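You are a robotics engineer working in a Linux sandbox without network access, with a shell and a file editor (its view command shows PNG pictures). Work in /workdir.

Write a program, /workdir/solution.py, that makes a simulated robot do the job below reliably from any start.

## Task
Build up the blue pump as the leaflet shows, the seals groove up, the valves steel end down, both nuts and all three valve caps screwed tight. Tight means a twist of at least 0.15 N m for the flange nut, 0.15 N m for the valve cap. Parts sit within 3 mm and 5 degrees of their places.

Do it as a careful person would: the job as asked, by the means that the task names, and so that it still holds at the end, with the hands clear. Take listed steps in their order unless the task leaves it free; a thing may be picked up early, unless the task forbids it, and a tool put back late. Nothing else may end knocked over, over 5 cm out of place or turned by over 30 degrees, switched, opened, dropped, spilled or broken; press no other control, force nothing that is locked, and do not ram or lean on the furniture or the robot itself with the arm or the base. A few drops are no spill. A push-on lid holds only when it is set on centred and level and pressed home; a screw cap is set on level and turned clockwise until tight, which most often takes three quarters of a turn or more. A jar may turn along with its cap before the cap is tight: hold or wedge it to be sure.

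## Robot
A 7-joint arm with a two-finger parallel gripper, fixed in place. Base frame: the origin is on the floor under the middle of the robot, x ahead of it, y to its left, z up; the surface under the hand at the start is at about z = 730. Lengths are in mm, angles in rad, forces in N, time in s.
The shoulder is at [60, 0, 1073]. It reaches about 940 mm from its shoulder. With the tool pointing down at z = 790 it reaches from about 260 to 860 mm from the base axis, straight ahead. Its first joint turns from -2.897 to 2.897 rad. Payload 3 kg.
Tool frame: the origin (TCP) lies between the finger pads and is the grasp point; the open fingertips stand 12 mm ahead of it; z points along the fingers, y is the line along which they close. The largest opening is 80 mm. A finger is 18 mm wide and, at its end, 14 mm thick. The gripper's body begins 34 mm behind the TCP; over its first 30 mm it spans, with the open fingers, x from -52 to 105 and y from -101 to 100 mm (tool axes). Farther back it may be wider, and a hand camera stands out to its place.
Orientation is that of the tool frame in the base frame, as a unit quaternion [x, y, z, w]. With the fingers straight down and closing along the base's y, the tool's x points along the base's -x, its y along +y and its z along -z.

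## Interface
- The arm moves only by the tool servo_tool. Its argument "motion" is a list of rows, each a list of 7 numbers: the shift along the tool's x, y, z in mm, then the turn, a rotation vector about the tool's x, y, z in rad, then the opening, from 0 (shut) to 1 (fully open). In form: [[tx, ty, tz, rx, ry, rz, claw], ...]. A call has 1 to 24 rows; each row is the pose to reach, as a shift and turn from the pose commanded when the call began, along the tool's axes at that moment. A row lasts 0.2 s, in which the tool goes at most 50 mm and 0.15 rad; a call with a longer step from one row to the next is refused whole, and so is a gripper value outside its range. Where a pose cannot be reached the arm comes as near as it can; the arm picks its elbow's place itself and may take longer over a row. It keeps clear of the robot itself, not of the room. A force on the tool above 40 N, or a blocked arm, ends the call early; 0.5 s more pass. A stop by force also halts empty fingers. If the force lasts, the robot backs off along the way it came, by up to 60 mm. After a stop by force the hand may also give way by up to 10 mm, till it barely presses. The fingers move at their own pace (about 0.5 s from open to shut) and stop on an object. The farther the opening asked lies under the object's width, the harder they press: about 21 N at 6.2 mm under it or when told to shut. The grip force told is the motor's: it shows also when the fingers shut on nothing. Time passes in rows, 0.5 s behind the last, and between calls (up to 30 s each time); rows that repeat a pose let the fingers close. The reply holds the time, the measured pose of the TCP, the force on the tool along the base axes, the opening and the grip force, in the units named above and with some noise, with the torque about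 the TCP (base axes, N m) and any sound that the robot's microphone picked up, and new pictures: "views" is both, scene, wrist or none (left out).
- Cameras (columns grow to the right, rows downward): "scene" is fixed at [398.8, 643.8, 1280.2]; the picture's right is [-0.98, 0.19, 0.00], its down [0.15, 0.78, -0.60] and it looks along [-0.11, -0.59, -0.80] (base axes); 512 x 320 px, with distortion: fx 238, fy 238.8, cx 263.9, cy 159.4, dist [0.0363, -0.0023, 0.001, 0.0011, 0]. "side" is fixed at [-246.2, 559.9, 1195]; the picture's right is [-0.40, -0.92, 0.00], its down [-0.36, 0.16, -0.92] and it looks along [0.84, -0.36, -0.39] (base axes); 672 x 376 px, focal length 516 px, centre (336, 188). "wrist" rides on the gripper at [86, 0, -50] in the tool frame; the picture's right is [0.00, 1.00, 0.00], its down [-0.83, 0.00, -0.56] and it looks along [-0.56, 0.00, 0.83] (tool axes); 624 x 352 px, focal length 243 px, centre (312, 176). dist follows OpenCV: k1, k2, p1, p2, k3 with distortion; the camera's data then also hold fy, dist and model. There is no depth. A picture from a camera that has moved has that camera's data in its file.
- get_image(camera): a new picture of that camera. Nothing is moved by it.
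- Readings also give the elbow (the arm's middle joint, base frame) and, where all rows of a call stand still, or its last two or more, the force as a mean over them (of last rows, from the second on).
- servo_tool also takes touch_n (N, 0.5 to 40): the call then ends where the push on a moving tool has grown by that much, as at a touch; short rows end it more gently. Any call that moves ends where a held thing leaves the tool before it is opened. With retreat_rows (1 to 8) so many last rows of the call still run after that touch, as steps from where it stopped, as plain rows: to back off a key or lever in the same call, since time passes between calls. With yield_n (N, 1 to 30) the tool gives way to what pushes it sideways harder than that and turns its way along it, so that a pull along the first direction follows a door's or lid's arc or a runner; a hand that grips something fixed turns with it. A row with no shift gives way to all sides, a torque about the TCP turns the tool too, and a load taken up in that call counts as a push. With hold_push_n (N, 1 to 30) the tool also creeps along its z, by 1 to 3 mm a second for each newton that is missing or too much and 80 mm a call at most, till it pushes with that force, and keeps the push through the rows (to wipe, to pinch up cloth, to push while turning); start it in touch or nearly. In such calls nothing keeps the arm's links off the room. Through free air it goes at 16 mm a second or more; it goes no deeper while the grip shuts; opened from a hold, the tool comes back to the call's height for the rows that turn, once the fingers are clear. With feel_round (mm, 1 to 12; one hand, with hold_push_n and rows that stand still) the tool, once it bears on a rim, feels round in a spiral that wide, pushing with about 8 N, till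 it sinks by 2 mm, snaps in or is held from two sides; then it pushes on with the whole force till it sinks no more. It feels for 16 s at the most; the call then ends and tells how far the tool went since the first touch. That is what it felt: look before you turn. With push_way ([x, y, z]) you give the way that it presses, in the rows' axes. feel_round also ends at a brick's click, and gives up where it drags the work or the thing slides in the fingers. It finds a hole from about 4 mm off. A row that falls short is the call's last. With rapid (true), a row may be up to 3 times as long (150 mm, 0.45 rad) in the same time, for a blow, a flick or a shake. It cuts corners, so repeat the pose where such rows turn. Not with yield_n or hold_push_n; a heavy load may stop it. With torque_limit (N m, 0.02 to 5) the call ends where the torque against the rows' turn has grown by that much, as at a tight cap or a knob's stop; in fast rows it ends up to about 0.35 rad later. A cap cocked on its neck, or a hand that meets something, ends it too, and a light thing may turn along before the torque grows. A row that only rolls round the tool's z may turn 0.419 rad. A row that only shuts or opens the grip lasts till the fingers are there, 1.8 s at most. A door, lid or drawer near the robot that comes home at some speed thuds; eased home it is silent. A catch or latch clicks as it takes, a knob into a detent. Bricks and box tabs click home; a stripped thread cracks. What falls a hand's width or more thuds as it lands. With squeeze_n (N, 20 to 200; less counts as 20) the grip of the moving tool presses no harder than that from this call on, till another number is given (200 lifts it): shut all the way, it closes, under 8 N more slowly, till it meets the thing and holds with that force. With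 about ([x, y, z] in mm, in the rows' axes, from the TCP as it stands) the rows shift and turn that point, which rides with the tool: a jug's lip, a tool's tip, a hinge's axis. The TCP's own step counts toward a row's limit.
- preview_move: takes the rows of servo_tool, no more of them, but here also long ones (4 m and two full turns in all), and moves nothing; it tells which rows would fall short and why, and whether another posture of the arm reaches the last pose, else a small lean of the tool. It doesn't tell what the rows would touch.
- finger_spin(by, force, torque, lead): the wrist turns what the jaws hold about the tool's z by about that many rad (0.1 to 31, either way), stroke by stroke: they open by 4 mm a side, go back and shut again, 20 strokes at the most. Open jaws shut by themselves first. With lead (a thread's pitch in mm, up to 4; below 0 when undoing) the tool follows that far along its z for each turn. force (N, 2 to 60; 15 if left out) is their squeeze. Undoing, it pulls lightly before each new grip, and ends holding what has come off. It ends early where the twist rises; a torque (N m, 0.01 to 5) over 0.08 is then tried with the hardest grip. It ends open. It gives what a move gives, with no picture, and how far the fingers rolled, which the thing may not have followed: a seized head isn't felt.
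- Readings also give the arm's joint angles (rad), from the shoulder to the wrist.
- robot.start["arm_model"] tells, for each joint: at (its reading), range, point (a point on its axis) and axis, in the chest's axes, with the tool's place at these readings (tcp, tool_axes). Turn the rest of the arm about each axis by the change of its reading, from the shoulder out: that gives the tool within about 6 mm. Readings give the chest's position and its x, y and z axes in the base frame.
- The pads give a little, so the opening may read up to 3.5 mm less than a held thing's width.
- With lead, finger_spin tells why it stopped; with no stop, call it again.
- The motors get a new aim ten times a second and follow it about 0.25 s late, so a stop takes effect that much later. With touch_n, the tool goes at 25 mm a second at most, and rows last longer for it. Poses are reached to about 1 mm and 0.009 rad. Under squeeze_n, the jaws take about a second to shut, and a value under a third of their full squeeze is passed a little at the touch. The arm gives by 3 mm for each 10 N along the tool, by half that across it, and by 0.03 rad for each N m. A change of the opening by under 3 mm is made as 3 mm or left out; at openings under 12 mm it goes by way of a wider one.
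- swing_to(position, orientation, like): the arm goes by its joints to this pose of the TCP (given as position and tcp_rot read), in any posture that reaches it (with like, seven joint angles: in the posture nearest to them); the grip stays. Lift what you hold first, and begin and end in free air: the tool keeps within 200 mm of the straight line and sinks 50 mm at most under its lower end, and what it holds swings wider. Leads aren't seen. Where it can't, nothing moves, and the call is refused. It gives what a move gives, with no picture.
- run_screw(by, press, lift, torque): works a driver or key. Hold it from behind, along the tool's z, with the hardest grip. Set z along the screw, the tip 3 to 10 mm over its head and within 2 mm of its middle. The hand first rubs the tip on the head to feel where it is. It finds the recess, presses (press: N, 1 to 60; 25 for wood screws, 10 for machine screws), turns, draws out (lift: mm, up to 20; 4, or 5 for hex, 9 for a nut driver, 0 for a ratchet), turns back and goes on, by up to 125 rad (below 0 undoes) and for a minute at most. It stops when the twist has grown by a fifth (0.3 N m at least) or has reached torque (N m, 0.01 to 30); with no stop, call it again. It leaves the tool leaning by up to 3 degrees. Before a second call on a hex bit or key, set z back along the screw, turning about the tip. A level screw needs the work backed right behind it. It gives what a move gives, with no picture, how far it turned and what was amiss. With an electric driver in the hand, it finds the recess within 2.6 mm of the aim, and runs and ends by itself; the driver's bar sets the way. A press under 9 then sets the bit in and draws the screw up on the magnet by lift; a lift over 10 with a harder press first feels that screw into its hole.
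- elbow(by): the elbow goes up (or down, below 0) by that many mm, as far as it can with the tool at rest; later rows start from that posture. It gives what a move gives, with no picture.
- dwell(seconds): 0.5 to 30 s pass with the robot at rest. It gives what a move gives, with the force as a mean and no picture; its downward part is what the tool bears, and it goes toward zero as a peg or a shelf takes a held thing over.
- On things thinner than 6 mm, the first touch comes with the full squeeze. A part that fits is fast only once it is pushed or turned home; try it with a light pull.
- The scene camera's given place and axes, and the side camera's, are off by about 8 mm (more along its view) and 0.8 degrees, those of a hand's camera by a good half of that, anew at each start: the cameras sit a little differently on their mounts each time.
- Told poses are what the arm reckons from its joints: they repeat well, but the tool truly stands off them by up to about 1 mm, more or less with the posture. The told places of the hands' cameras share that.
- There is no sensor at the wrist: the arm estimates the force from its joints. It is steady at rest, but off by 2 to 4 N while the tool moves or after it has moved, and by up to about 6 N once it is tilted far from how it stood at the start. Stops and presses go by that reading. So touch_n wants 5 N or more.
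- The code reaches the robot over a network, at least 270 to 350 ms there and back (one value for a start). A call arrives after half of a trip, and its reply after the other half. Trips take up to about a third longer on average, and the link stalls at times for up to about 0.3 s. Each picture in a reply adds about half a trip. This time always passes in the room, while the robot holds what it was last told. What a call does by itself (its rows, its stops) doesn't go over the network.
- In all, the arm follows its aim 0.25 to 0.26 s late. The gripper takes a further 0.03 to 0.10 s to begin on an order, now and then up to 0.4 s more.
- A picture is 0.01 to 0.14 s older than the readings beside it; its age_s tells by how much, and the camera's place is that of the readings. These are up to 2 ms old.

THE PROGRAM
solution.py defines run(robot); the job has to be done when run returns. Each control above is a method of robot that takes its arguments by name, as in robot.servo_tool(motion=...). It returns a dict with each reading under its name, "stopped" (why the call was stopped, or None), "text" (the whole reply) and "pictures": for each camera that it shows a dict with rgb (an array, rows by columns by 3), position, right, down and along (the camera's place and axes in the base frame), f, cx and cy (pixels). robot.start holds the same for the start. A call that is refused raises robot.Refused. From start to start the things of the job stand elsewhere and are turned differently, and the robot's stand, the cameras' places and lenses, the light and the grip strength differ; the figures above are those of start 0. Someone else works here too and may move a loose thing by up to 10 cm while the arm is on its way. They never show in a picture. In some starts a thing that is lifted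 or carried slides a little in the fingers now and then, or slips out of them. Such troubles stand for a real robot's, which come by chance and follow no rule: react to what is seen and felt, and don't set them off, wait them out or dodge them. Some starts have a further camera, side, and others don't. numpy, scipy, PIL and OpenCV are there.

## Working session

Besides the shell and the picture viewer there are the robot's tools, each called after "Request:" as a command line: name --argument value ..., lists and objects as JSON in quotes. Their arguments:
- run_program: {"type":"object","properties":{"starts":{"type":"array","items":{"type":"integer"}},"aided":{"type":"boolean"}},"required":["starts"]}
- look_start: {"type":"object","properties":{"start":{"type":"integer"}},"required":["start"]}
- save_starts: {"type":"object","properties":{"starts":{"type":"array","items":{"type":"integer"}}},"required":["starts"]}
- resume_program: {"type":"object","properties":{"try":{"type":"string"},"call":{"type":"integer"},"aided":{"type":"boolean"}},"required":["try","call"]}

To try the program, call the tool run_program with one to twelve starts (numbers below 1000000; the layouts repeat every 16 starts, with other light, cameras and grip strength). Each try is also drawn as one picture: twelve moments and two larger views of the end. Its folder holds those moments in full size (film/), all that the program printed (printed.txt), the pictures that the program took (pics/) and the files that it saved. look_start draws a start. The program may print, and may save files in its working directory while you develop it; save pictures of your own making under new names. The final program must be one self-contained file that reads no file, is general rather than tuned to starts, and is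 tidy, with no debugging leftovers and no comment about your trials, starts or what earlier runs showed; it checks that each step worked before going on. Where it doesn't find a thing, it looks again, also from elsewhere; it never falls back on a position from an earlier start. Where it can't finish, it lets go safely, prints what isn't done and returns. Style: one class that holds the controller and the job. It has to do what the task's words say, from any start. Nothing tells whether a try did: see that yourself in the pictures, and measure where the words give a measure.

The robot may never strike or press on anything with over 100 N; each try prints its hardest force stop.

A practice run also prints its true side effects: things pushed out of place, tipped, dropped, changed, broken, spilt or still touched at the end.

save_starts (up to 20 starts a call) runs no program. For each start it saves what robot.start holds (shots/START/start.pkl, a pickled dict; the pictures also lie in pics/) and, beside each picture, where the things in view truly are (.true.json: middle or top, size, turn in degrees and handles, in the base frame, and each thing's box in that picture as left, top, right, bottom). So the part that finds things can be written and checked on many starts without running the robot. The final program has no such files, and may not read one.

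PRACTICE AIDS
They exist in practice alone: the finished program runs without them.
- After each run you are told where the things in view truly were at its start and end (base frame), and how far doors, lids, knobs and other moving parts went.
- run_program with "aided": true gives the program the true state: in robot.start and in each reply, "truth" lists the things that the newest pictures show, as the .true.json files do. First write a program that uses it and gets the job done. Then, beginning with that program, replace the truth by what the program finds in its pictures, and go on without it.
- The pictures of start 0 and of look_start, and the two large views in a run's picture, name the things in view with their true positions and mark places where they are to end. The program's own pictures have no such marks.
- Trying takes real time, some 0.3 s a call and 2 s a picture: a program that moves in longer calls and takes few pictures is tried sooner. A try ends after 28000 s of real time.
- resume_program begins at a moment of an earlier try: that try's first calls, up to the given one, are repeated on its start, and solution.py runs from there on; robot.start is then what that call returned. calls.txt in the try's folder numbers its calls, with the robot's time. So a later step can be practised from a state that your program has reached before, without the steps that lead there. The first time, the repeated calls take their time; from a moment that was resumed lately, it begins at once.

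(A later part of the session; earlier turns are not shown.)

Request:
run_program --starts '[102,105,110,103,100,56,73,36,61,113,115,112]'

```text
start 102: the program ran to its end; ended at 2382 s after 1145 calls; force stops 0; side effects: none; picture: runs/057_start102/film.png
truly, at the start (base frame, mm): alloy pump head middle [430.0, -301.0, 755.0], turned -137.0 degrees; hollow dowel middle [672.0, -352.0, 736.0], turned 158.0 degrees; hollow dowel middle [611.0, -365.0, 736.0], turned 168.0 degrees; seal retainer middle [380.0, -243.0, 735.0], turned 56.0 degrees; cup seal middle [579.0, -279.0, 734.0], turned 130.0 degrees; cage valve middle [288.0, -395.0, 742.0], turned -103.0 degrees; seal retainer middle [169.0, -440.0, 735.0], turned 126.0 degrees; cup seal middle [593.0, -513.0, 734.0], turned -82.0 degrees; cage valve middle [297.0, -628.0, 742.0], turned -118.0 degrees; seal retainer middle [532.0, -559.0, 735.0], turned -113.0 degrees; cup seal middle [720.0, -455.0, 734.0], turned 108.0 degrees; cage valve middle [432.0, -646.0, 742.0], turned -75.0 degrees; flange nut middle [235.0, -601.0, 737.0], turned -84.0 degrees; flange nut middle [332.0, -692.0, 737.0], turned 110.0 degrees; valve cap middle [295.0, -477.0, 739.0], turned -98.0 degrees; valve cap middle [195.0, -553.0, 739.0], turned -134.0 degrees
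truly, at the end (base frame, mm): alloy pump head middle [442.0, -470.0, 818.0], turned -135.0 degrees; hollow dowel middle [377.0, -535.0, 800.0], turned -172.0 degrees; hollow dowel middle [507.0, -405.0, 800.0], turned -132.0 degrees; seal retainer middle [442.0, -470.0, 799.0], turned 142.0 degrees; cup seal middle [406.0, -506.0, 808.0], turned 164.0 degrees; cage valve middle [407.0, -506.0, 839.0], turned -44.0 degrees; seal retainer middle [406.0, -506.0, 799.0], turned -160.0 degrees; cup seal middle [442.0, -470.0, 808.0], turned 42.0 degrees; seal retainer middle [477.0, -435.0, 799.0], turned -42.0 degrees; cup seal middle [477.0, -435.0, 808.0], turned -141.0 degrees; cage valve middle [442.0, -470.0, 839.0], turned -10.0 degrees; flange nut middle [377.0, -535.0, 850.0], turned -29.0 degrees; flange nut middle [507.0, -405.0, 850.0], turned 91.0 degrees; valve cap middle [406.0, -505.0, 848.0], turned -15.0 degrees; valve cap middle [442.0, -470.0, 848.0], turned 166.0 degrees; valve cap middle [477.0, -435.0, 848.0], turned -31.0 degrees

start 105: the program ran to its end; ended at 2467 s after 1176 calls; force stops 0; side effects: none; picture: runs/057_start105/film.png
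truly, at the start (base frame, mm): alloy pump head middle [304.0, 409.0, 755.0], turned -175.0 degrees; hollow dowel middle [84.0, 612.0, 736.0], turned -134.0 degrees; hollow dowel middle [80.0, 512.0, 736.0], turned -94.0 degrees; seal retainer middle [161.0, 442.0, 735.0], turned 177.0 degrees; cup seal middle [128.0, 366.0, 734.0], turned 111.0 degrees; cage valve middle [521.0, 496.0, 742.0], turned 13.0 degrees; seal retainer middle [282.0, 477.0, 735.0], turned -177.0 degrees; cup seal middle [120.0, 543.0, 734.0], turned -1.0 degrees; cage valve middle [507.0, 441.0, 742.0], turned 64.0 degrees; seal retainer middle [358.0, 655.0, 735.0], turned -93.0 degrees; cup seal middle [224.0, 685.0, 734.0], turned -109.0 degrees; cage valve middle [415.0, 643.0, 742.0], turned -107.0 degrees; flange nut middle [464.0, 629.0, 737.0], turned 132.0 degrees; flange nut middle [304.0, 657.0, 737.0], turned 124.0 degrees; valve cap middle [582.0, 451.0, 739.0], turned -62.0 degrees; valve cap middle [426.0, 472.0, 739.0], turned 18.0 degrees
truly, at the end (base frame, mm): alloy pump head middle [321.0, 545.0, 818.0], turned 180.0 degrees; hollow dowel middle [412.0, 545.0, 800.0], turned -89.0 degrees; hollow dowel middle [228.0, 545.0, 800.0], turned -99.0 degrees; seal retainer middle [370.0, 545.0, 799.0], turned 174.0 degrees; cup seal middle [370.0, 545.0, 808.0], turned 165.0 degrees; cage valve middle [321.0, 545.0, 839.0], turned 90.0 degrees; seal retainer middle [270.0, 545.0, 799.0], turned -83.0 degrees; cup seal middle [320.0, 545.0, 808.0], turned 45.0 degrees; cage valve middle [371.0, 545.0, 839.0], turned 153.0 degrees; seal retainer middle [320.0, 545.0, 799.0], turned -148.0 degrees; cup seal middle [270.0, 545.0, 808.0], turned -53.0 degrees; flange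 nut middle [228.0, 545.0, 850.0], turned 30.0 degrees; valve cap middle [371.0, 545.0, 848.0], turned 120.0 degrees; valve cap middle [321.0, 545.0, 848.0], turned 120.0 degrees; valve cap middle [271.0, 545.0, 848.0], turned -119.0 degrees; leaflet middle [270.0, 844.0, 863.0], turned 7.0 degrees

start 110: the program ran to its end; ended at 1971 s after 905 calls; force stops 0; side effects: none; picture: runs/057_start110/film.png
truly, at the start (base frame, mm): alloy pump head middle [445.0, 205.0, 755.0], turned -45.0 degrees; hollow dowel middle [603.0, 374.0, 736.0], turned 62.0 degrees; hollow dowel middle [334.0, 477.0, 736.0], turned -135.0 degrees; seal retainer middle [361.0, 381.0, 735.0], turned -48.0 degrees; cup seal middle [248.0, 301.0, 734.0], turned 125.0 degrees; cage valve middle [638.0, 18.0, 742.0], turned -45.0 degrees; seal retainer middle [348.0, 216.0, 735.0], turned -31.0 degrees; cup seal middle [476.0, 459.0, 734.0], turned 159.0 degrees; cage valve middle [702.0, 145.0, 742.0], turned 29.0 degrees; seal retainer middle [224.0, 388.0, 735.0], turned -3.0 degrees; cup seal middle [651.0, 345.0, 734.0], turned -39.0 degrees; cage valve middle [677.0, 217.0, 742.0], turned -44.0 degrees; flange nut middle [776.0, 186.0, 737.0], turned -93.0 degrees; flange nut middle [869.0, 238.0, 737.0], turned 32.0 degrees; valve cap middle [425.0, 118.0, 739.0], turned 58.0 degrees; valve cap middle [643.0, 189.0, 739.0], turned 108.0 degrees
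truly, at the end (base frame, mm): alloy pump head middle [541.0, 300.0, 818.0], turned -45.0 degrees; hollow dowel middle [476.0, 366.0, 800.0], turned -11.0 degrees; hollow dowel middle [606.0, 235.0, 800.0], turned -107.0 degrees; seal retainer middle [541.0, 301.0, 799.0], turned -35.0 degrees; cup seal middle [576.0, 265.0, 808.0], turned 157.0 degrees; cage valve middle [542.0, 300.0, 839.0], turned 26.0 degrees; seal retainer middle [506.0, 336.0, 799.0], turned 59.0 degrees; cup seal middle [541.0, 300.0, 808.0], turned 164.0 degrees; cage valve middle [577.0, 265.0, 839.0], turned 84.0 degrees; seal retainer middle [577.0, 265.0, 799.0], turned 22.0 degrees; cup seal middle [506.0, 336.0, 808.0], turned -103.0 degrees; flange nut middle [476.0, 366.0, 850.0], turned -121.0 degrees; valve cap middle [577.0, 265.0, 848.0], turned 134.0 degrees; valve cap middle [506.0, 336.0, 848.0], turned -165.0 degrees; valve cap middle [541.0, 300.0, 848.0], turned -45.0 degrees; leaflet middle [737.0, 542.0, 863.0], turned -44.0 degrees

start 103: the program ran to its end; ended at 2343 s after 1106 calls; force stops 0; side effects: none; picture: runs/057_start103/film.png
truly, at the start (base frame, mm): alloy pump head middle [366.0, -81.0, 755.0], turned -101.0 degrees; hollow dowel middle [657.0, -182.0, 736.0], turned -29.0 degrees; hollow dowel middle [479.0, 179.0, 736.0], turned 80.0 degrees; seal retainer middle [368.0, 172.0, 735.0], turned -3.0 degrees; cup seal middle [429.0, 161.0, 734.0], turned -139.0 degrees; cage valve middle [339.0, -261.0, 742.0], turned 15.0 degrees; seal retainer middle [312.0, 165.0, 735.0], turned 145.0 degrees; cup seal middle [594.0, -133.0, 734.0], turned -108.0 degrees; cage valve middle [490.0, -262.0, 742.0], turned 50.0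 degrees; seal retainer middle [505.0, 104.0, 735.0], turned 130.0 degrees; cup seal middle [597.0, 229.0, 734.0], turned 106.0 degrees; cage valve middle [579.0, -84.0, 742.0], turned 38.0 degrees; flange nut middle [540.0, -339.0, 737.0], turned 16.0 degrees; flange nut middle [651.0, -125.0, 737.0], turned -61.0 degrees; valve cap middle [284.0, -113.0, 739.0], turned -77.0 degrees; valve cap middle [391.0, -308.0, 739.0], turned -57.0 degrees
truly, at the end (base frame, mm): alloy pump head middle [495.0, -70.0, 818.0], turned -90.0 degrees; hollow dowel middle [495.0, 22.0, 800.0], turned 46.0 degrees; hollow dowel middle [495.0, -162.0, 800.0], turned 114.0 degrees; seal retainer middle [495.0, -120.0, 799.0], turned 124.0 degrees; cup seal middle [495.0, -120.0, 808.0], turned -123.0 degrees; cage valve middle [496.0, -70.0, 839.0], turned -45.0 degrees; seal retainer middle [495.0, -70.0, 799.0], turned 158.0 degrees; cup seal middle [495.0, -20.0, 808.0], turned -171.0 degrees; cage valve middle [496.0, -120.0, 839.0], turned 95.0 degrees; seal retainer middle [495.0, -20.0, 799.0], turned -75.0 degrees; cup seal middle [495.0, -70.0, 808.0], turned 117.0 degrees; cage valve middle [495.0, -20.0, 839.0], turned -21.0 degrees; flange nut middle [495.0, -162.0, 850.0], turned -163.0 degrees; flange nut middle [495.0, 22.0, 850.0], turned 15.0 degrees; valve cap middle [495.0, -20.0, 848.0], turned 30.0 degrees; valve cap middle [496.0, -120.0, 848.0], turned 31.0 degrees

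start 100: the program ran to its end; ended at 1830 s after 858 calls; force stops 0; side effects: none; picture: runs/057_start100/film.png
truly, at the start (base frame, mm): alloy pump head middle [396.0, 318.0, 755.0], turned 122.0 degrees; hollow dowel middle [252.0, 416.0, 736.0], turned 127.0 degrees; hollow dowel middle [330.0, 658.0, 736.0], turned 168.0 degrees; seal retainer middle [179.0, 390.0, 735.0], turned -42.0 degrees; cup seal middle [326.0, 243.0, 734.0], turned 125.0 degrees; cage valve middle [487.0, 69.0, 742.0], turned -158.0 degrees; seal retainer middle [480.0, 544.0, 735.0], turned 160.0 degrees; cup seal middle [512.0, 480.0, 734.0], turned -98.0 degrees; cage valve middle [442.0, 143.0, 742.0], turned -130.0 degrees; seal retainer middle [333.0, 521.0, 735.0], turned 14.0 degrees; cup seal middle [388.0, 601.0, 734.0], turned -88.0 degrees; cage valve middle [633.0, 290.0, 742.0], turned -38.0 degrees; flange nut middle [769.0, 303.0, 737.0], turned -59.0 degrees; flange nut middle [705.0, 285.0, 737.0], turned 131.0 degrees; valve cap middle [386.0, 194.0, 739.0], turned -123.0 degrees; valve cap middle [558.0, 53.0, 739.0], turned 10.0 degrees
truly, at the end (base frame, mm): alloy pump head middle [471.0, 371.0, 818.0], turned 135.0 degrees; hollow dowel middle [536.0, 306.0, 800.0], turned 147.0 degrees; hollow dowel middle [406.0, 436.0, 800.0], turned 170.0 degrees; seal retainer middle [506.0, 336.0, 799.0], turned -27.0 degrees; cup seal middle [470.0, 371.0, 808.0], turned -158.0 degrees; cage valve middle [506.0, 336.0, 839.0], turned -77.0 degrees; seal retainer middle [435.0, 407.0, 799.0], turned -95.0 degrees; cup seal middle [435.0, 407.0, 808.0], turned 160.0 degrees; cage valve middle [471.0, 371.0, 839.0], turned -61.0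 degrees; seal retainer middle [471.0, 371.0, 799.0], turned 54.0 degrees; cup seal middle [506.0, 336.0, 808.0], turned -49.0 degrees; cage valve middle [436.0, 406.0, 839.0], turned 62.0 degrees; flange nut middle [405.0, 436.0, 850.0], turned 58.0 degrees; flange nut middle [535.0, 306.0, 850.0], turned 180.0 degrees; valve cap middle [506.0, 336.0, 848.0], turned -46.0 degrees; valve cap middle [471.0, 371.0, 848.0], turned -165.0 degrees

start 56: the program ran to its end; ended at 1179 s after 727 calls; force stops 0; side effects: none; picture: runs/057_start56/film.png
truly, at the start (base frame, mm): alloy pump head middle [316.0, 345.0, 755.0], turned -66.0 degrees; hollow dowel middle [473.0, 531.0, 736.0], turned 74.0 degrees; hollow dowel middle [379.0, 600.0, 736.0], turned -83.0 degrees; seal retainer middle [296.0, 558.0, 735.0], turned 2.0 degrees; cup seal middle [280.0, 242.0, 734.0], turned 20.0 degrees; cage valve middle [456.0, 194.0, 742.0], turned -56.0 degrees; seal retainer middle [177.0, 463.0, 735.0], turned -155.0 degrees; cup seal middle [541.0, 493.0, 734.0], turned -45.0 degrees; cage valve middle [411.0, 253.0, 742.0], turned -133.0 degrees; seal retainer middle [108.0, 493.0, 735.0], turned -161.0 degrees; cup seal middle [413.0, 540.0, 734.0], turned 3.0 degrees; cage valve middle [580.0, 371.0, 742.0], turned 137.0 degrees; flange nut middle [579.0, 441.0, 737.0], turned -172.0 degrees; flange nut middle [548.0, 263.0, 737.0], turned -146.0 degrees; valve cap middle [419.0, 162.0, 739.0], turned -64.0 degrees; valve cap middle [457.0, 286.0, 739.0], turned -104.0 degrees
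truly, at the end (base frame, mm): alloy pump head middle [316.0, 345.0, 755.0], turned -66.0 degrees; hollow dowel middle [370.0, 472.0, 800.0], turned 141.0 degrees; hollow dowel middle [500.0, 342.0, 800.0], turned -4.0 degrees; seal retainer middle [435.0, 407.0, 799.0], turned 46.0 degrees; cup seal middle [280.0, 242.0, 734.0], turned 20.0 degrees; cage valve middle [456.0, 194.0, 742.0], turned -56.0 degrees; seal retainer middle [470.0, 372.0, 799.0], turned -140.0 degrees; cup seal middle [470.0, 371.0, 808.0], turned 36.0 degrees; cage valve middle [411.0, 253.0, 742.0], turned -133.0 degrees; seal retainer middle [399.0, 442.0, 799.0], turned -91.0 degrees; cup seal middle [435.0, 407.0, 808.0], turned 102.0 degrees; cage valve middle [580.0, 371.0, 742.0], turned 137.0 degrees; flange nut middle [579.0, 441.0, 737.0], turned -172.0 degrees; flange nut middle [548.0, 263.0, 737.0], turned -146.0 degrees; valve cap middle [419.0, 162.0, 739.0], turned -64.0 degrees; valve cap middle [457.0, 286.0, 739.0], turned -104.0 degrees
Stopped, since no seal could be picked up. Not fitted: 1 x seal, 1 x head, 2 x nut, 3 x valve, 3 x cap.

start 73: the program ran to its end; ended at 1881 s after 835 calls; force stops 0; side effects: none; picture: runs/057_start73/film.png
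truly, at the start (base frame, mm): alloy pump head middle [304.0, 409.0, 755.0], turned -175.0 degrees; hollow dowel middle [84.0, 612.0, 736.0], turned -134.0 degrees; hollow dowel middle [80.0, 512.0, 736.0], turned -94.0 degrees; seal retainer middle [161.0, 442.0, 735.0], turned 177.0 degrees; cup seal middle [128.0, 366.0, 734.0], turned 111.0 degrees; cage valve middle [521.0, 495.0, 742.0], turned 13.0 degrees; seal retainer middle [282.0, 477.0, 735.0], turned -177.0 degrees; cup seal middle [121.0, 543.0, 734.0], turned -2.0 degrees; cage valve middle [507.0, 440.0, 742.0], turned 64.0 degrees; seal retainer middle [359.0, 655.0, 735.0], turned -93.0 degrees; cup seal middle [224.0, 685.0, 734.0], turned -109.0 degrees; cage valve middle [415.0, 643.0, 742.0], turned -107.0 degrees; flange nut middle [464.0, 628.0, 737.0], turned 132.0 degrees; flange nut middle [304.0, 657.0, 737.0], turned 123.0 degrees; valve cap middle [582.0, 451.0, 739.0], turned -62.0 degrees; valve cap middle [426.0, 472.0, 739.0], turned 18.0 degrees
truly, at the end (base frame, mm): alloy pump head middle [320.0, 545.0, 818.0], turned 180.0 degrees; hollow dowel middle [412.0, 545.0, 800.0], turned -90.0 degrees; hollow dowel middle [228.0, 545.0, 800.0], turned -94.0 degrees; seal retainer middle [370.0, 545.0, 799.0], turned 177.0 degrees; cup seal middle [370.0, 545.0, 808.0], turned 172.0 degrees; cage valve middle [320.0, 545.0, 839.0], turned 89.0 degrees; seal retainer middle [270.0, 545.0, 799.0], turned -158.0 degrees; cup seal middle [320.0, 545.0, 808.0], turned 52.0 degrees; cage valve middle [370.0, 545.0, 839.0], turned 153.0 degrees; seal retainer middle [320.0, 545.0, 799.0], turned -149.0 degrees; cup seal middle [270.0, 545.0, 808.0], turned -52.0 degrees; cage valve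 middle [270.0, 545.0, 839.0], turned -152.0 degrees; flange nut middle [228.0, 545.0, 850.0], turned 45.0 degrees; valve cap middle [320.0, 545.0, 848.0], turned 120.0 degrees; valve cap middle [270.0, 545.0, 848.0], turned 119.0 degrees; valve cap middle [370.0, 545.0, 848.0], turned -119.0 degrees

start 36: the program ran to its end; ended at 2057 s after 931 calls; force stops 0; side effects: none; picture: runs/057_start36/film.png
truly, at the start (base frame, mm): alloy pump head middle [396.0, 318.0, 755.0], turned 122.0 degrees; hollow dowel middle [252.0, 416.0, 736.0], turned 127.0 degrees; hollow dowel middle [330.0, 658.0, 736.0], turned 168.0 degrees; seal retainer middle [179.0, 390.0, 735.0], turned -42.0 degrees; cup seal middle [326.0, 243.0, 734.0], turned 125.0 degrees; cage valve middle [487.0, 69.0, 742.0], turned -158.0 degrees; seal retainer middle [480.0, 544.0, 735.0], turned 160.0 degrees; cup seal middle [512.0, 480.0, 734.0], turned -98.0 degrees; cage valve middle [442.0, 143.0, 742.0], turned -130.0 degrees; seal retainer middle [333.0, 521.0, 735.0], turned 14.0 degrees; cup seal middle [388.0, 601.0, 734.0], turned -88.0 degrees; cage valve middle [633.0, 290.0, 742.0], turned -38.0 degrees; flange nut middle [769.0, 303.0, 737.0], turned -59.0 degrees; flange nut middle [705.0, 285.0, 737.0], turned 131.0 degrees; valve cap middle [386.0, 194.0, 739.0], turned -123.0 degrees; valve cap middle [558.0, 53.0, 739.0], turned 10.0 degrees
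truly, at the end (base frame, mm): alloy pump head middle [471.0, 371.0, 818.0], turned 135.0 degrees; hollow dowel middle [535.0, 306.0, 800.0], turned 147.0 degrees; hollow dowel middle [405.0, 436.0, 800.0], turned 176.0 degrees; seal retainer middle [506.0, 336.0, 799.0], turned -29.0 degrees; cup seal middle [471.0, 371.0, 808.0], turned -157.0 degrees; cage valve middle [506.0, 336.0, 839.0], turned -78.0 degrees; seal retainer middle [435.0, 407.0, 799.0], turned -95.0 degrees; cup seal middle [435.0, 407.0, 808.0], turned 156.0 degrees; cage valve middle [470.0, 372.0, 839.0], turned -60.0 degrees; seal retainer middle [470.0, 372.0, 799.0], turned 55.0 degrees; cup seal middle [506.0, 336.0, 808.0], turned -52.0 degrees; flange nut middle [405.0, 436.0, 850.0], turned 125.0 degrees; flange nut middle [535.0, 306.0, 850.0], turned -179.0 degrees; valve cap middle [506.0, 336.0, 848.0], turned -45.0 degrees; valve cap middle [471.0, 371.0, 848.0], turned -165.0 degrees; valve cap middle [435.0, 407.0, 848.0], turned 15.0 degrees

start 61: the program ran to its end; ended at 1924 s after 844 calls; force stops 0; side effects: none; picture: runs/057_start61/film.png
truly, at the start (base frame, mm): alloy pump head middle [326.0, 271.0, 755.0], turned -42.0 degrees; hollow dowel middle [544.0, 312.0, 736.0], turned 15.0 degrees; hollow dowel middle [318.0, 363.0, 736.0], turned -180.0 degrees; seal retainer middle [157.0, 407.0, 735.0], turned -63.0 degrees; cup seal middle [54.0, 439.0, 734.0], turned -47.0 degrees; cage valve middle [502.0, 150.0, 742.0], turned -15.0 degrees; seal retainer middle [319.0, 675.0, 735.0], turned 178.0 degrees; cup seal middle [288.0, 623.0, 734.0], turned 138.0 degrees; cage valve middle [490.0, 223.0, 742.0], turned -20.0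 degrees; seal retainer middle [258.0, 471.0, 735.0], turned 151.0 degrees; cup seal middle [412.0, 578.0, 734.0], turned 106.0 degrees; cage valve middle [551.0, 233.0, 742.0], turned -4.0 degrees; flange nut middle [538.0, 99.0, 737.0], turned 40.0 degrees; flange nut middle [598.0, 369.0, 737.0], turned -28.0 degrees; valve cap middle [347.0, 149.0, 739.0], turned -122.0 degrees; valve cap middle [587.0, 199.0, 739.0], turned 43.0 degrees
truly, at the end (base frame, mm): alloy pump head middle [400.0, 372.0, 818.0], turned -45.0 degrees; hollow dowel middle [335.0, 437.0, 800.0], turned -71.0 degrees; seal retainer middle [435.0, 336.0, 799.0], turned -50.0 degrees; cup seal middle [400.0, 371.0, 808.0], turned -52.0 degrees; cage valve middle [435.0, 336.0, 839.0], turned 55.0 degrees; seal retainer middle [364.0, 407.0, 799.0], turned -112.0 degrees; cup seal middle [435.0, 336.0, 808.0], turned 157.0 degrees; cage valve middle [400.0, 371.0, 839.0], turned 41.0 degrees; seal retainer middle [400.0, 371.0, 799.0], turned -79.0 degrees; cup seal middle [364.0, 407.0, 808.0], turned 172.0 degrees; cage valve middle [364.0, 407.0, 839.0], turned 6.0 degrees; flange nut middle [334.0, 436.0, 850.0], turned 177.0 degrees; flange nut middle [465.0, 306.0, 850.0], turned 0.0 degrees; valve cap middle [435.0, 336.0, 848.0], turned -44.0 degrees; valve cap middle [400.0, 372.0, 848.0], turned -164.0 degrees; valve cap middle [364.0, 407.0, 848.0], turned -104.0 degrees

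start 113: the program ran to its end; ended at 1870 s after 845 calls; force stops 0; side effects: none; picture: runs/057_start113/film.png
truly, at the start (base frame, mm): alloy pump head middle [484.0, -130.0, 755.0], turned 79.0 degrees; hollow dowel middle [572.0, 179.0, 736.0], turned 87.0 degrees; hollow dowel middle [471.0, 6.0, 736.0], turned -151.0 degrees; seal retainer middle [492.0, 94.0, 735.0], turned -165.0 degrees; cup seal middle [397.0, -13.0, 734.0], turned -1.0 degrees; cage valve middle [637.0, -318.0, 742.0], turned -132.0 degrees; seal retainer middle [400.0, 221.0, 735.0], turned -44.0 degrees; cup seal middle [713.0, 252.0, 734.0], turned 155.0 degrees; cage valve middle [661.0, -228.0, 742.0], turned -175.0 degrees; seal retainer middle [685.0, 79.0, 735.0], turned 40.0 degrees; cup seal middle [618.0, 194.0, 734.0], turned 13.0 degrees; cage valve middle [706.0, -166.0, 742.0], turned -68.0 degrees; flange nut middle [775.0, -242.0, 737.0], turned -50.0 degrees; flange nut middle [705.0, -10.0, 737.0], turned -148.0 degrees; valve cap middle [489.0, -274.0, 739.0], turned 167.0 degrees; valve cap middle [609.0, -255.0, 739.0], turned -133.0 degrees
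truly, at the end (base frame, mm): alloy pump head middle [595.0, -70.0, 818.0], turned 90.0 degrees; hollow dowel middle [595.0, -162.0, 800.0], turned 137.0 degrees; hollow dowel middle [595.0, 22.0, 800.0], turned -26.0 degrees; seal retainer middle [595.0, -20.0, 799.0], turned -165.0 degrees; cup seal middle [595.0, -70.0, 808.0], turned 88.0 degrees; cage valve middle [596.0, -120.0, 839.0], turned -76.0 degrees; seal retainer middle [595.0, -120.0, 799.0], turned -34.0 degrees; cup seal middle [595.0, -20.0, 808.0], turned 94.0 degrees; cage valve middle [595.0, -70.0, 839.0], turned -80.0 degrees; seal retainer middle [595.0, -70.0, 799.0], turned 54.0 degrees; cup seal middle [595.0, -120.0, 808.0], turned 37.0 degrees; cage valve middle [595.0, -20.0, 839.0], turned -3.0 degrees; flange nut middle [595.0, -162.0, 850.0], turned 15.0 degrees; flange nut middle [595.0, 22.0, 850.0], turned 135.0 degrees; valve cap middle [595.0, -120.0, 848.0], turned -90.0 degrees; valve cap middle [595.0, -70.0, 848.0], turned -150.0 degrees

start 115: the program ran to its end; ended at 1897 s after 873 calls; force stops 1, the hardest at 40 N; side effects: none; picture: runs/057_start115/film.png
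truly, at the start (base frame, mm): alloy pump head middle [390.0, 189.0, 755.0], turned 149.0 degrees; hollow dowel middle [621.0, 352.0, 736.0], turned -18.0 degrees; hollow dowel middle [565.0, 392.0, 736.0], turned -132.0 degrees; seal retainer middle [292.0, 361.0, 735.0], turned 112.0 degrees; cup seal middle [218.0, 385.0, 734.0], turned -40.0 degrees; cage valve middle [579.0, 123.0, 742.0], turned -60.0 degrees; seal retainer middle [534.0, 460.0, 735.0], turned 120.0 degrees; cup seal middle [388.0, 434.0, 734.0], turned 52.0 degrees; cage valve middle [560.0, 166.0, 742.0], turned -34.0 degrees; seal retainer middle [421.0, 498.0, 735.0], turned -174.0 degrees; cup seal middle [432.0, 617.0, 734.0], turned 57.0 degrees; cage valve middle [671.0, 277.0, 742.0], turned -24.0 degrees; flange nut middle [762.0, 246.0, 737.0], turned 129.0 degrees; flange nut middle [606.0, 435.0, 737.0], turned -133.0 degrees; valve cap middle [479.0, 65.0, 739.0], turned -70.0 degrees; valve cap middle [499.0, 217.0, 739.0], turned -134.0 degrees
truly, at the end (base frame, mm): alloy pump head middle [505.0, 336.0, 818.0], turned 135.0 degrees; hollow dowel middle [440.0, 401.0, 800.0], turned -133.0 degrees; seal retainer middle [541.0, 301.0, 799.0], turned 152.0 degrees; cup seal middle [541.0, 301.0, 808.0], turned -16.0 degrees; cage valve middle [506.0, 336.0, 839.0], turned 15.0 degrees; seal retainer middle [470.0, 371.0, 799.0], turned 45.0 degrees; cup seal middle [470.0, 371.0, 808.0], turned 82.0 degrees; cage valve middle [541.0, 301.0, 839.0], turned 22.0 degrees; seal retainer middle [505.0, 336.0, 799.0], turned -103.0 degrees; cup seal middle [505.0, 336.0, 808.0], turned 113.0 degrees; cage valve middle [470.0, 371.0, 839.0], turned 66.0 degrees; flange nut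 middle [571.0, 271.0, 850.0], turned 178.0 degrees; flange nut middle [441.0, 401.0, 850.0], turned 5.0 degrees; valve cap middle [541.0, 301.0, 848.0], turned 15.0 degrees; valve cap middle [505.0, 336.0, 848.0], turned -44.0 degrees; valve cap middle [470.0, 371.0, 848.0], turned 75.0 degrees

start 112: the program ran to its end; ended at 2295 s after 1091 calls; force stops 0; side effects: none; picture: runs/057_start112/film.png
truly, at the start (base frame, mm): alloy pump head middle [457.0, 164.0, 755.0], turned -46.0 degrees; hollow dowel middle [700.0, 425.0, 736.0], turned 68.0 degrees; hollow dowel middle [496.0, 572.0, 736.0], turned 25.0 degrees; seal retainer middle [376.0, 527.0, 735.0], turned 139.0 degrees; cup seal middle [410.0, 332.0, 734.0], turned 84.0 degrees; cage valve middle [583.0, 69.0, 742.0], turned 85.0 degrees; seal retainer middle [649.0, 455.0, 735.0], turned -154.0 degrees; cup seal middle [449.0, 431.0, 734.0], turned -127.0 degrees; cage valve middle [576.0, 180.0, 742.0], turned -40.0 degrees; seal retainer middle [467.0, 278.0, 735.0], turned -30.0 degrees; cup seal middle [534.0, 522.0, 734.0], turned -101.0 degrees; cage valve middle [717.0, 342.0, 742.0], turned 15.0 degrees; flange nut middle [750.0, 303.0, 737.0], turned 44.0 degrees; flange nut middle [771.0, 248.0, 737.0], turned -51.0 degrees; valve cap middle [613.0, 14.0, 739.0], turned 90.0 degrees; valve cap middle [689.0, 112.0, 739.0], turned -22.0 degrees
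truly, at the end (base frame, mm): alloy pump head middle [577.0, 336.0, 818.0], turned -45.0 degrees; hollow dowel middle [511.0, 401.0, 800.0], turned 132.0 degrees; hollow dowel middle [642.0, 271.0, 800.0], turned 81.0 degrees; seal retainer middle [577.0, 336.0, 799.0], turned 155.0 degrees; cup seal middle [612.0, 300.0, 808.0], turned 157.0 degrees; seal retainer middle [541.0, 371.0, 799.0], turned -100.0 degrees; cup seal middle [541.0, 371.0, 808.0], turned -111.0 degrees; cage valve middle [541.0, 371.0, 839.0], turned -68.0 degrees; seal retainer middle [612.0, 300.0, 799.0], turned 40.0 degrees; cup seal middle [576.0, 336.0, 808.0], turned -18.0 degrees; cage valve middle [577.0, 336.0, 839.0], turned -30.0 degrees; flange nut middle [511.0, 401.0, 850.0], turned 3.0 degrees; flange nut middle [641.0, 271.0, 850.0], turned -60.0 degrees; valve cap middle [577.0, 336.0, 848.0], turned 134.0 degrees; valve cap middle [612.0, 300.0, 848.0], turned 76.0 degrees; valve cap middle [541.0, 371.0, 848.0], turned -44.0 degrees
```

```bash
cd /workdir && wc -l src/*.py solution.py && cat o.sh && sh o.sh 057_start56 | cut -c1-220 | tail -80
```

```text
   374 src/a_head.py
   116 src/b_arm.py
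   250 src/c_cam.py
   293 src/d_see.py
    69 src/dev.py
   170 src/e_plan.py
   495 src/f_job.py
    19 src/z_tmp.py
  1767 solution.py
  3553 total
# o.sh run [from [to]] : compact log
grep -v -e '^   travel' -e '^head' -e '^guess' -e '^calib' -e '^   lower' -e '^spots' -e '^   spin' runs/$1/out.txt | grep -v ' 2[56]\.[0-9] stopped.*left the tool' | sed 's/stopped in row/r/; s/the force on the tool[a-z ]*/F /; s/ est .*//; s/\.0\([],]\)/\1/g; s/  */ /g' | cut -c1-${W:-150} | sed -n "${2:-1},${3:-\$}p"
 down [ 0.05 -0.1 0.1 ] 
 shut [-0.05 -0.2 0.1 ] 31.1 22.7 
 inhand shut w 31.1 f 22.7
 carry 202 2 [801 812 837 837 837 837 848 850 850 860 885 885]
 inhand hover w 31.1 f 22.9
 seen 0.43
pick 211 retainer [295.02 558.52] yaw 1.66 [0. 0. 0.] 12
 refind retainer [ 0.4 -0.2] str 0.81 share 0.9 None
 down [-0.12 -0.11 0.7 ] 
 shut [-0.12 -0.11 0.5 ] 31.3 23.1 
 inhand shut w 31.3 f 23.1
 carry 223 2 [836 861 886 886 886 886 886 862]
 !! 223 [295.4, 558.1, 835.7] 0.0 r 3: the held thing left the tool; the commanded pose is 
 inhand hover w 0.0 f 17.1
 seen 0.16
 press None
 seen 0.17
FAILED retainer 0.0 236
things cap(678,311) sea(413,541) sea(280,242) val(580,372) val(456,195) val(411,254) nut(548,264) sea(541,493) ret(108,493) nut(579,442) cap(419,163) 
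inspect 279 [311.99 556.5 ] 4 ('retainer', 0, array([312.16, 556.76]), np.float64(0.0), np.float64(0.72)) None
pick 279 retainer [312.16 556.76] yaw 1.48 [0. 0. 0.] 12
 refind retainer [-0.42 -0.7 ] str 0.8 share 0.81 None
 down [-0.34 0.04 0.7 ] 
 shut [-0.04 -0.26 0.4 ] 31.1 22.8 
 inhand shut w 31.1 f 22.8
 carry 290 2 [835 860 885 885 885 885 885 861]
 inhand hover w 31.1 f 23.0
 seen 0.58
pick 301 retainer [108.15 493.15] yaw 1.13 [0. 0. 0.] 12
 refind retainer [-0.34 0.39] str 0.81 share 0.85 None
 down [ 0.49 -0.34 0.6 ] 
 shut [-0.21 0.16 -0.4 ] 31.0 23.2 
 inhand shut w 31.0 f 23.2
 carry 318 2 [801 801 801 812 837 848 873 885 885 885 885]
 inhand hover w 31.0 f 22.5
 seen 0.6
pick 332 seal [540.65 493.48] yaw 1.05 [0. 0.1 0. ] 10
 refind seal [0.43 0.45] str 0.72 share 0.91 None
 down [-0.57 -0.03 0.06] 
 shut [0.03 0.37 0.36] 26.5 1.4 
 inhand shut w 26.5 f 1.4
aside 349 [210.03 343.21 730. ] 3.06 12
 carry 349 2 [803 811 836 838 851 852 852 852 852 852 852 838 838 837 855 880 905 905]
 inhand aside w 26.5 f 1.3
pick 358 seal [210.6 343.1] yaw 3.06 [0. 0. 0.] 12
 refind seal [1.3 0.09] str 0.81 share 0.84 None
 down [-0. -0.29 -0.9 ] 
 regrip 25.4 
 shut [-0.1 -0.09 0.6 ] 26.5 0.7 
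 inhand shut w 26.5 f 0.7
 carry 377 2 [807 807 812 837 837 837 848 860 885 885]
 inhand hover w 26.5 f 1.0
 press -0.3
pick 396 seal [412.58 541.14] yaw 0.61 [0. 0.3 0. ] 10
 refind seal [0.53 0.14] str 0.76 share 0.91 None
 down [-0.01 0.02 0.38] 
 shut [-0.11 -0.08 0.18] 26.3 1.3 
 inhand shut w 26.3 f 1.3
aside 411 [210.03 343.21 730. ] 2.88 12
 carry 411 2 [833 858 883 884 887 890 890 890 890 890 885 864 840 839 838 837 830 855 880 905 905 905]
 inhand aside w 26.3 f 1.1
pick 422 seal [209.7 343. ] yaw 3.05 [0. 0. 0.] 12
 refind seal [0.27 0.27] str 0.81 share 0.75 None
 down [-0.07 0.03 -0.3 ] 
 shut [-0.07 -0.17 -0.2 ] 26.3 1.3 
 inhand shut w 26.3 f 1.3
 carry 437 2 [801 806 816 837 837 848 849 860 860]
 inhand hover w 26.3 f 1.5
 press -0.1
things cap(678,311) sea(280,242) val(580,372) val(456,195) val(411,254) nut(548,264) nut(579,442) cap(419,163) cap(456,286)1.6 hea(316,346) str(166,59
things cap(678,311) sea(280,242) val(580,372) val(456,195) val(411,254) nut(548,264) nut(579,442) cap(419,163) cap(456,286)1.6 hea(316,346) str(166,59
things cap(678,311) sea(280,242) val(580,372) val(456,195) val(411,254) nut(548,264) nut(579,442) cap(419,163) cap(456,286)1.6 hea(316,346) str(166,59
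things cap(678,311) sea(280,242) val(580,372) val(456,195) val(411,254) nut(548,264) nut(579,442) cap(419,163) cap(456,286)1.6 hea(316,346) str(166,59
things cap(678,311) sea(280,242) val(580,372) val(456,195) val(411,254) nut(548,264) nut(579,442) cap(419,163) cap(456,286)1.6 hea(316,346) str(166,59
things cap(678,311) sea(280,242) val(580,372) val(456,195) val(411,254) nut(548,264) nut(579,442) cap(419,163) cap(456,286)1.6 hea(316,346) str(166,59
things cap(678,311) sea(280,242) val(580,372) val(456,195) val(411,254) nut(548,264) nut(579,442) cap(419,163) cap(456,286)1.6 hea(316,346) str(166,59
things cap(678,311) sea(280,242) val(580,372) val(456,195) val(411,254) nut(548,264) nut(579,442) cap(419,163) cap(456,286)1.6 hea(316,346) str(166,59
things cap(678,311) sea(280,242) val(580,372) val(456,195) val(411,254) nut(548,264) nut(579,442) cap(419,163) cap(456,286)1.6 hea(316,346) str(166,59
things cap(678,311) sea(280,242) val(580,372) val(456,195) val(411,254) nut(548,264) nut(579,442) cap(419,163) cap(456,286)1.6 hea(316,346) str(166,59
wall 1153.8 cpu 45.37
```

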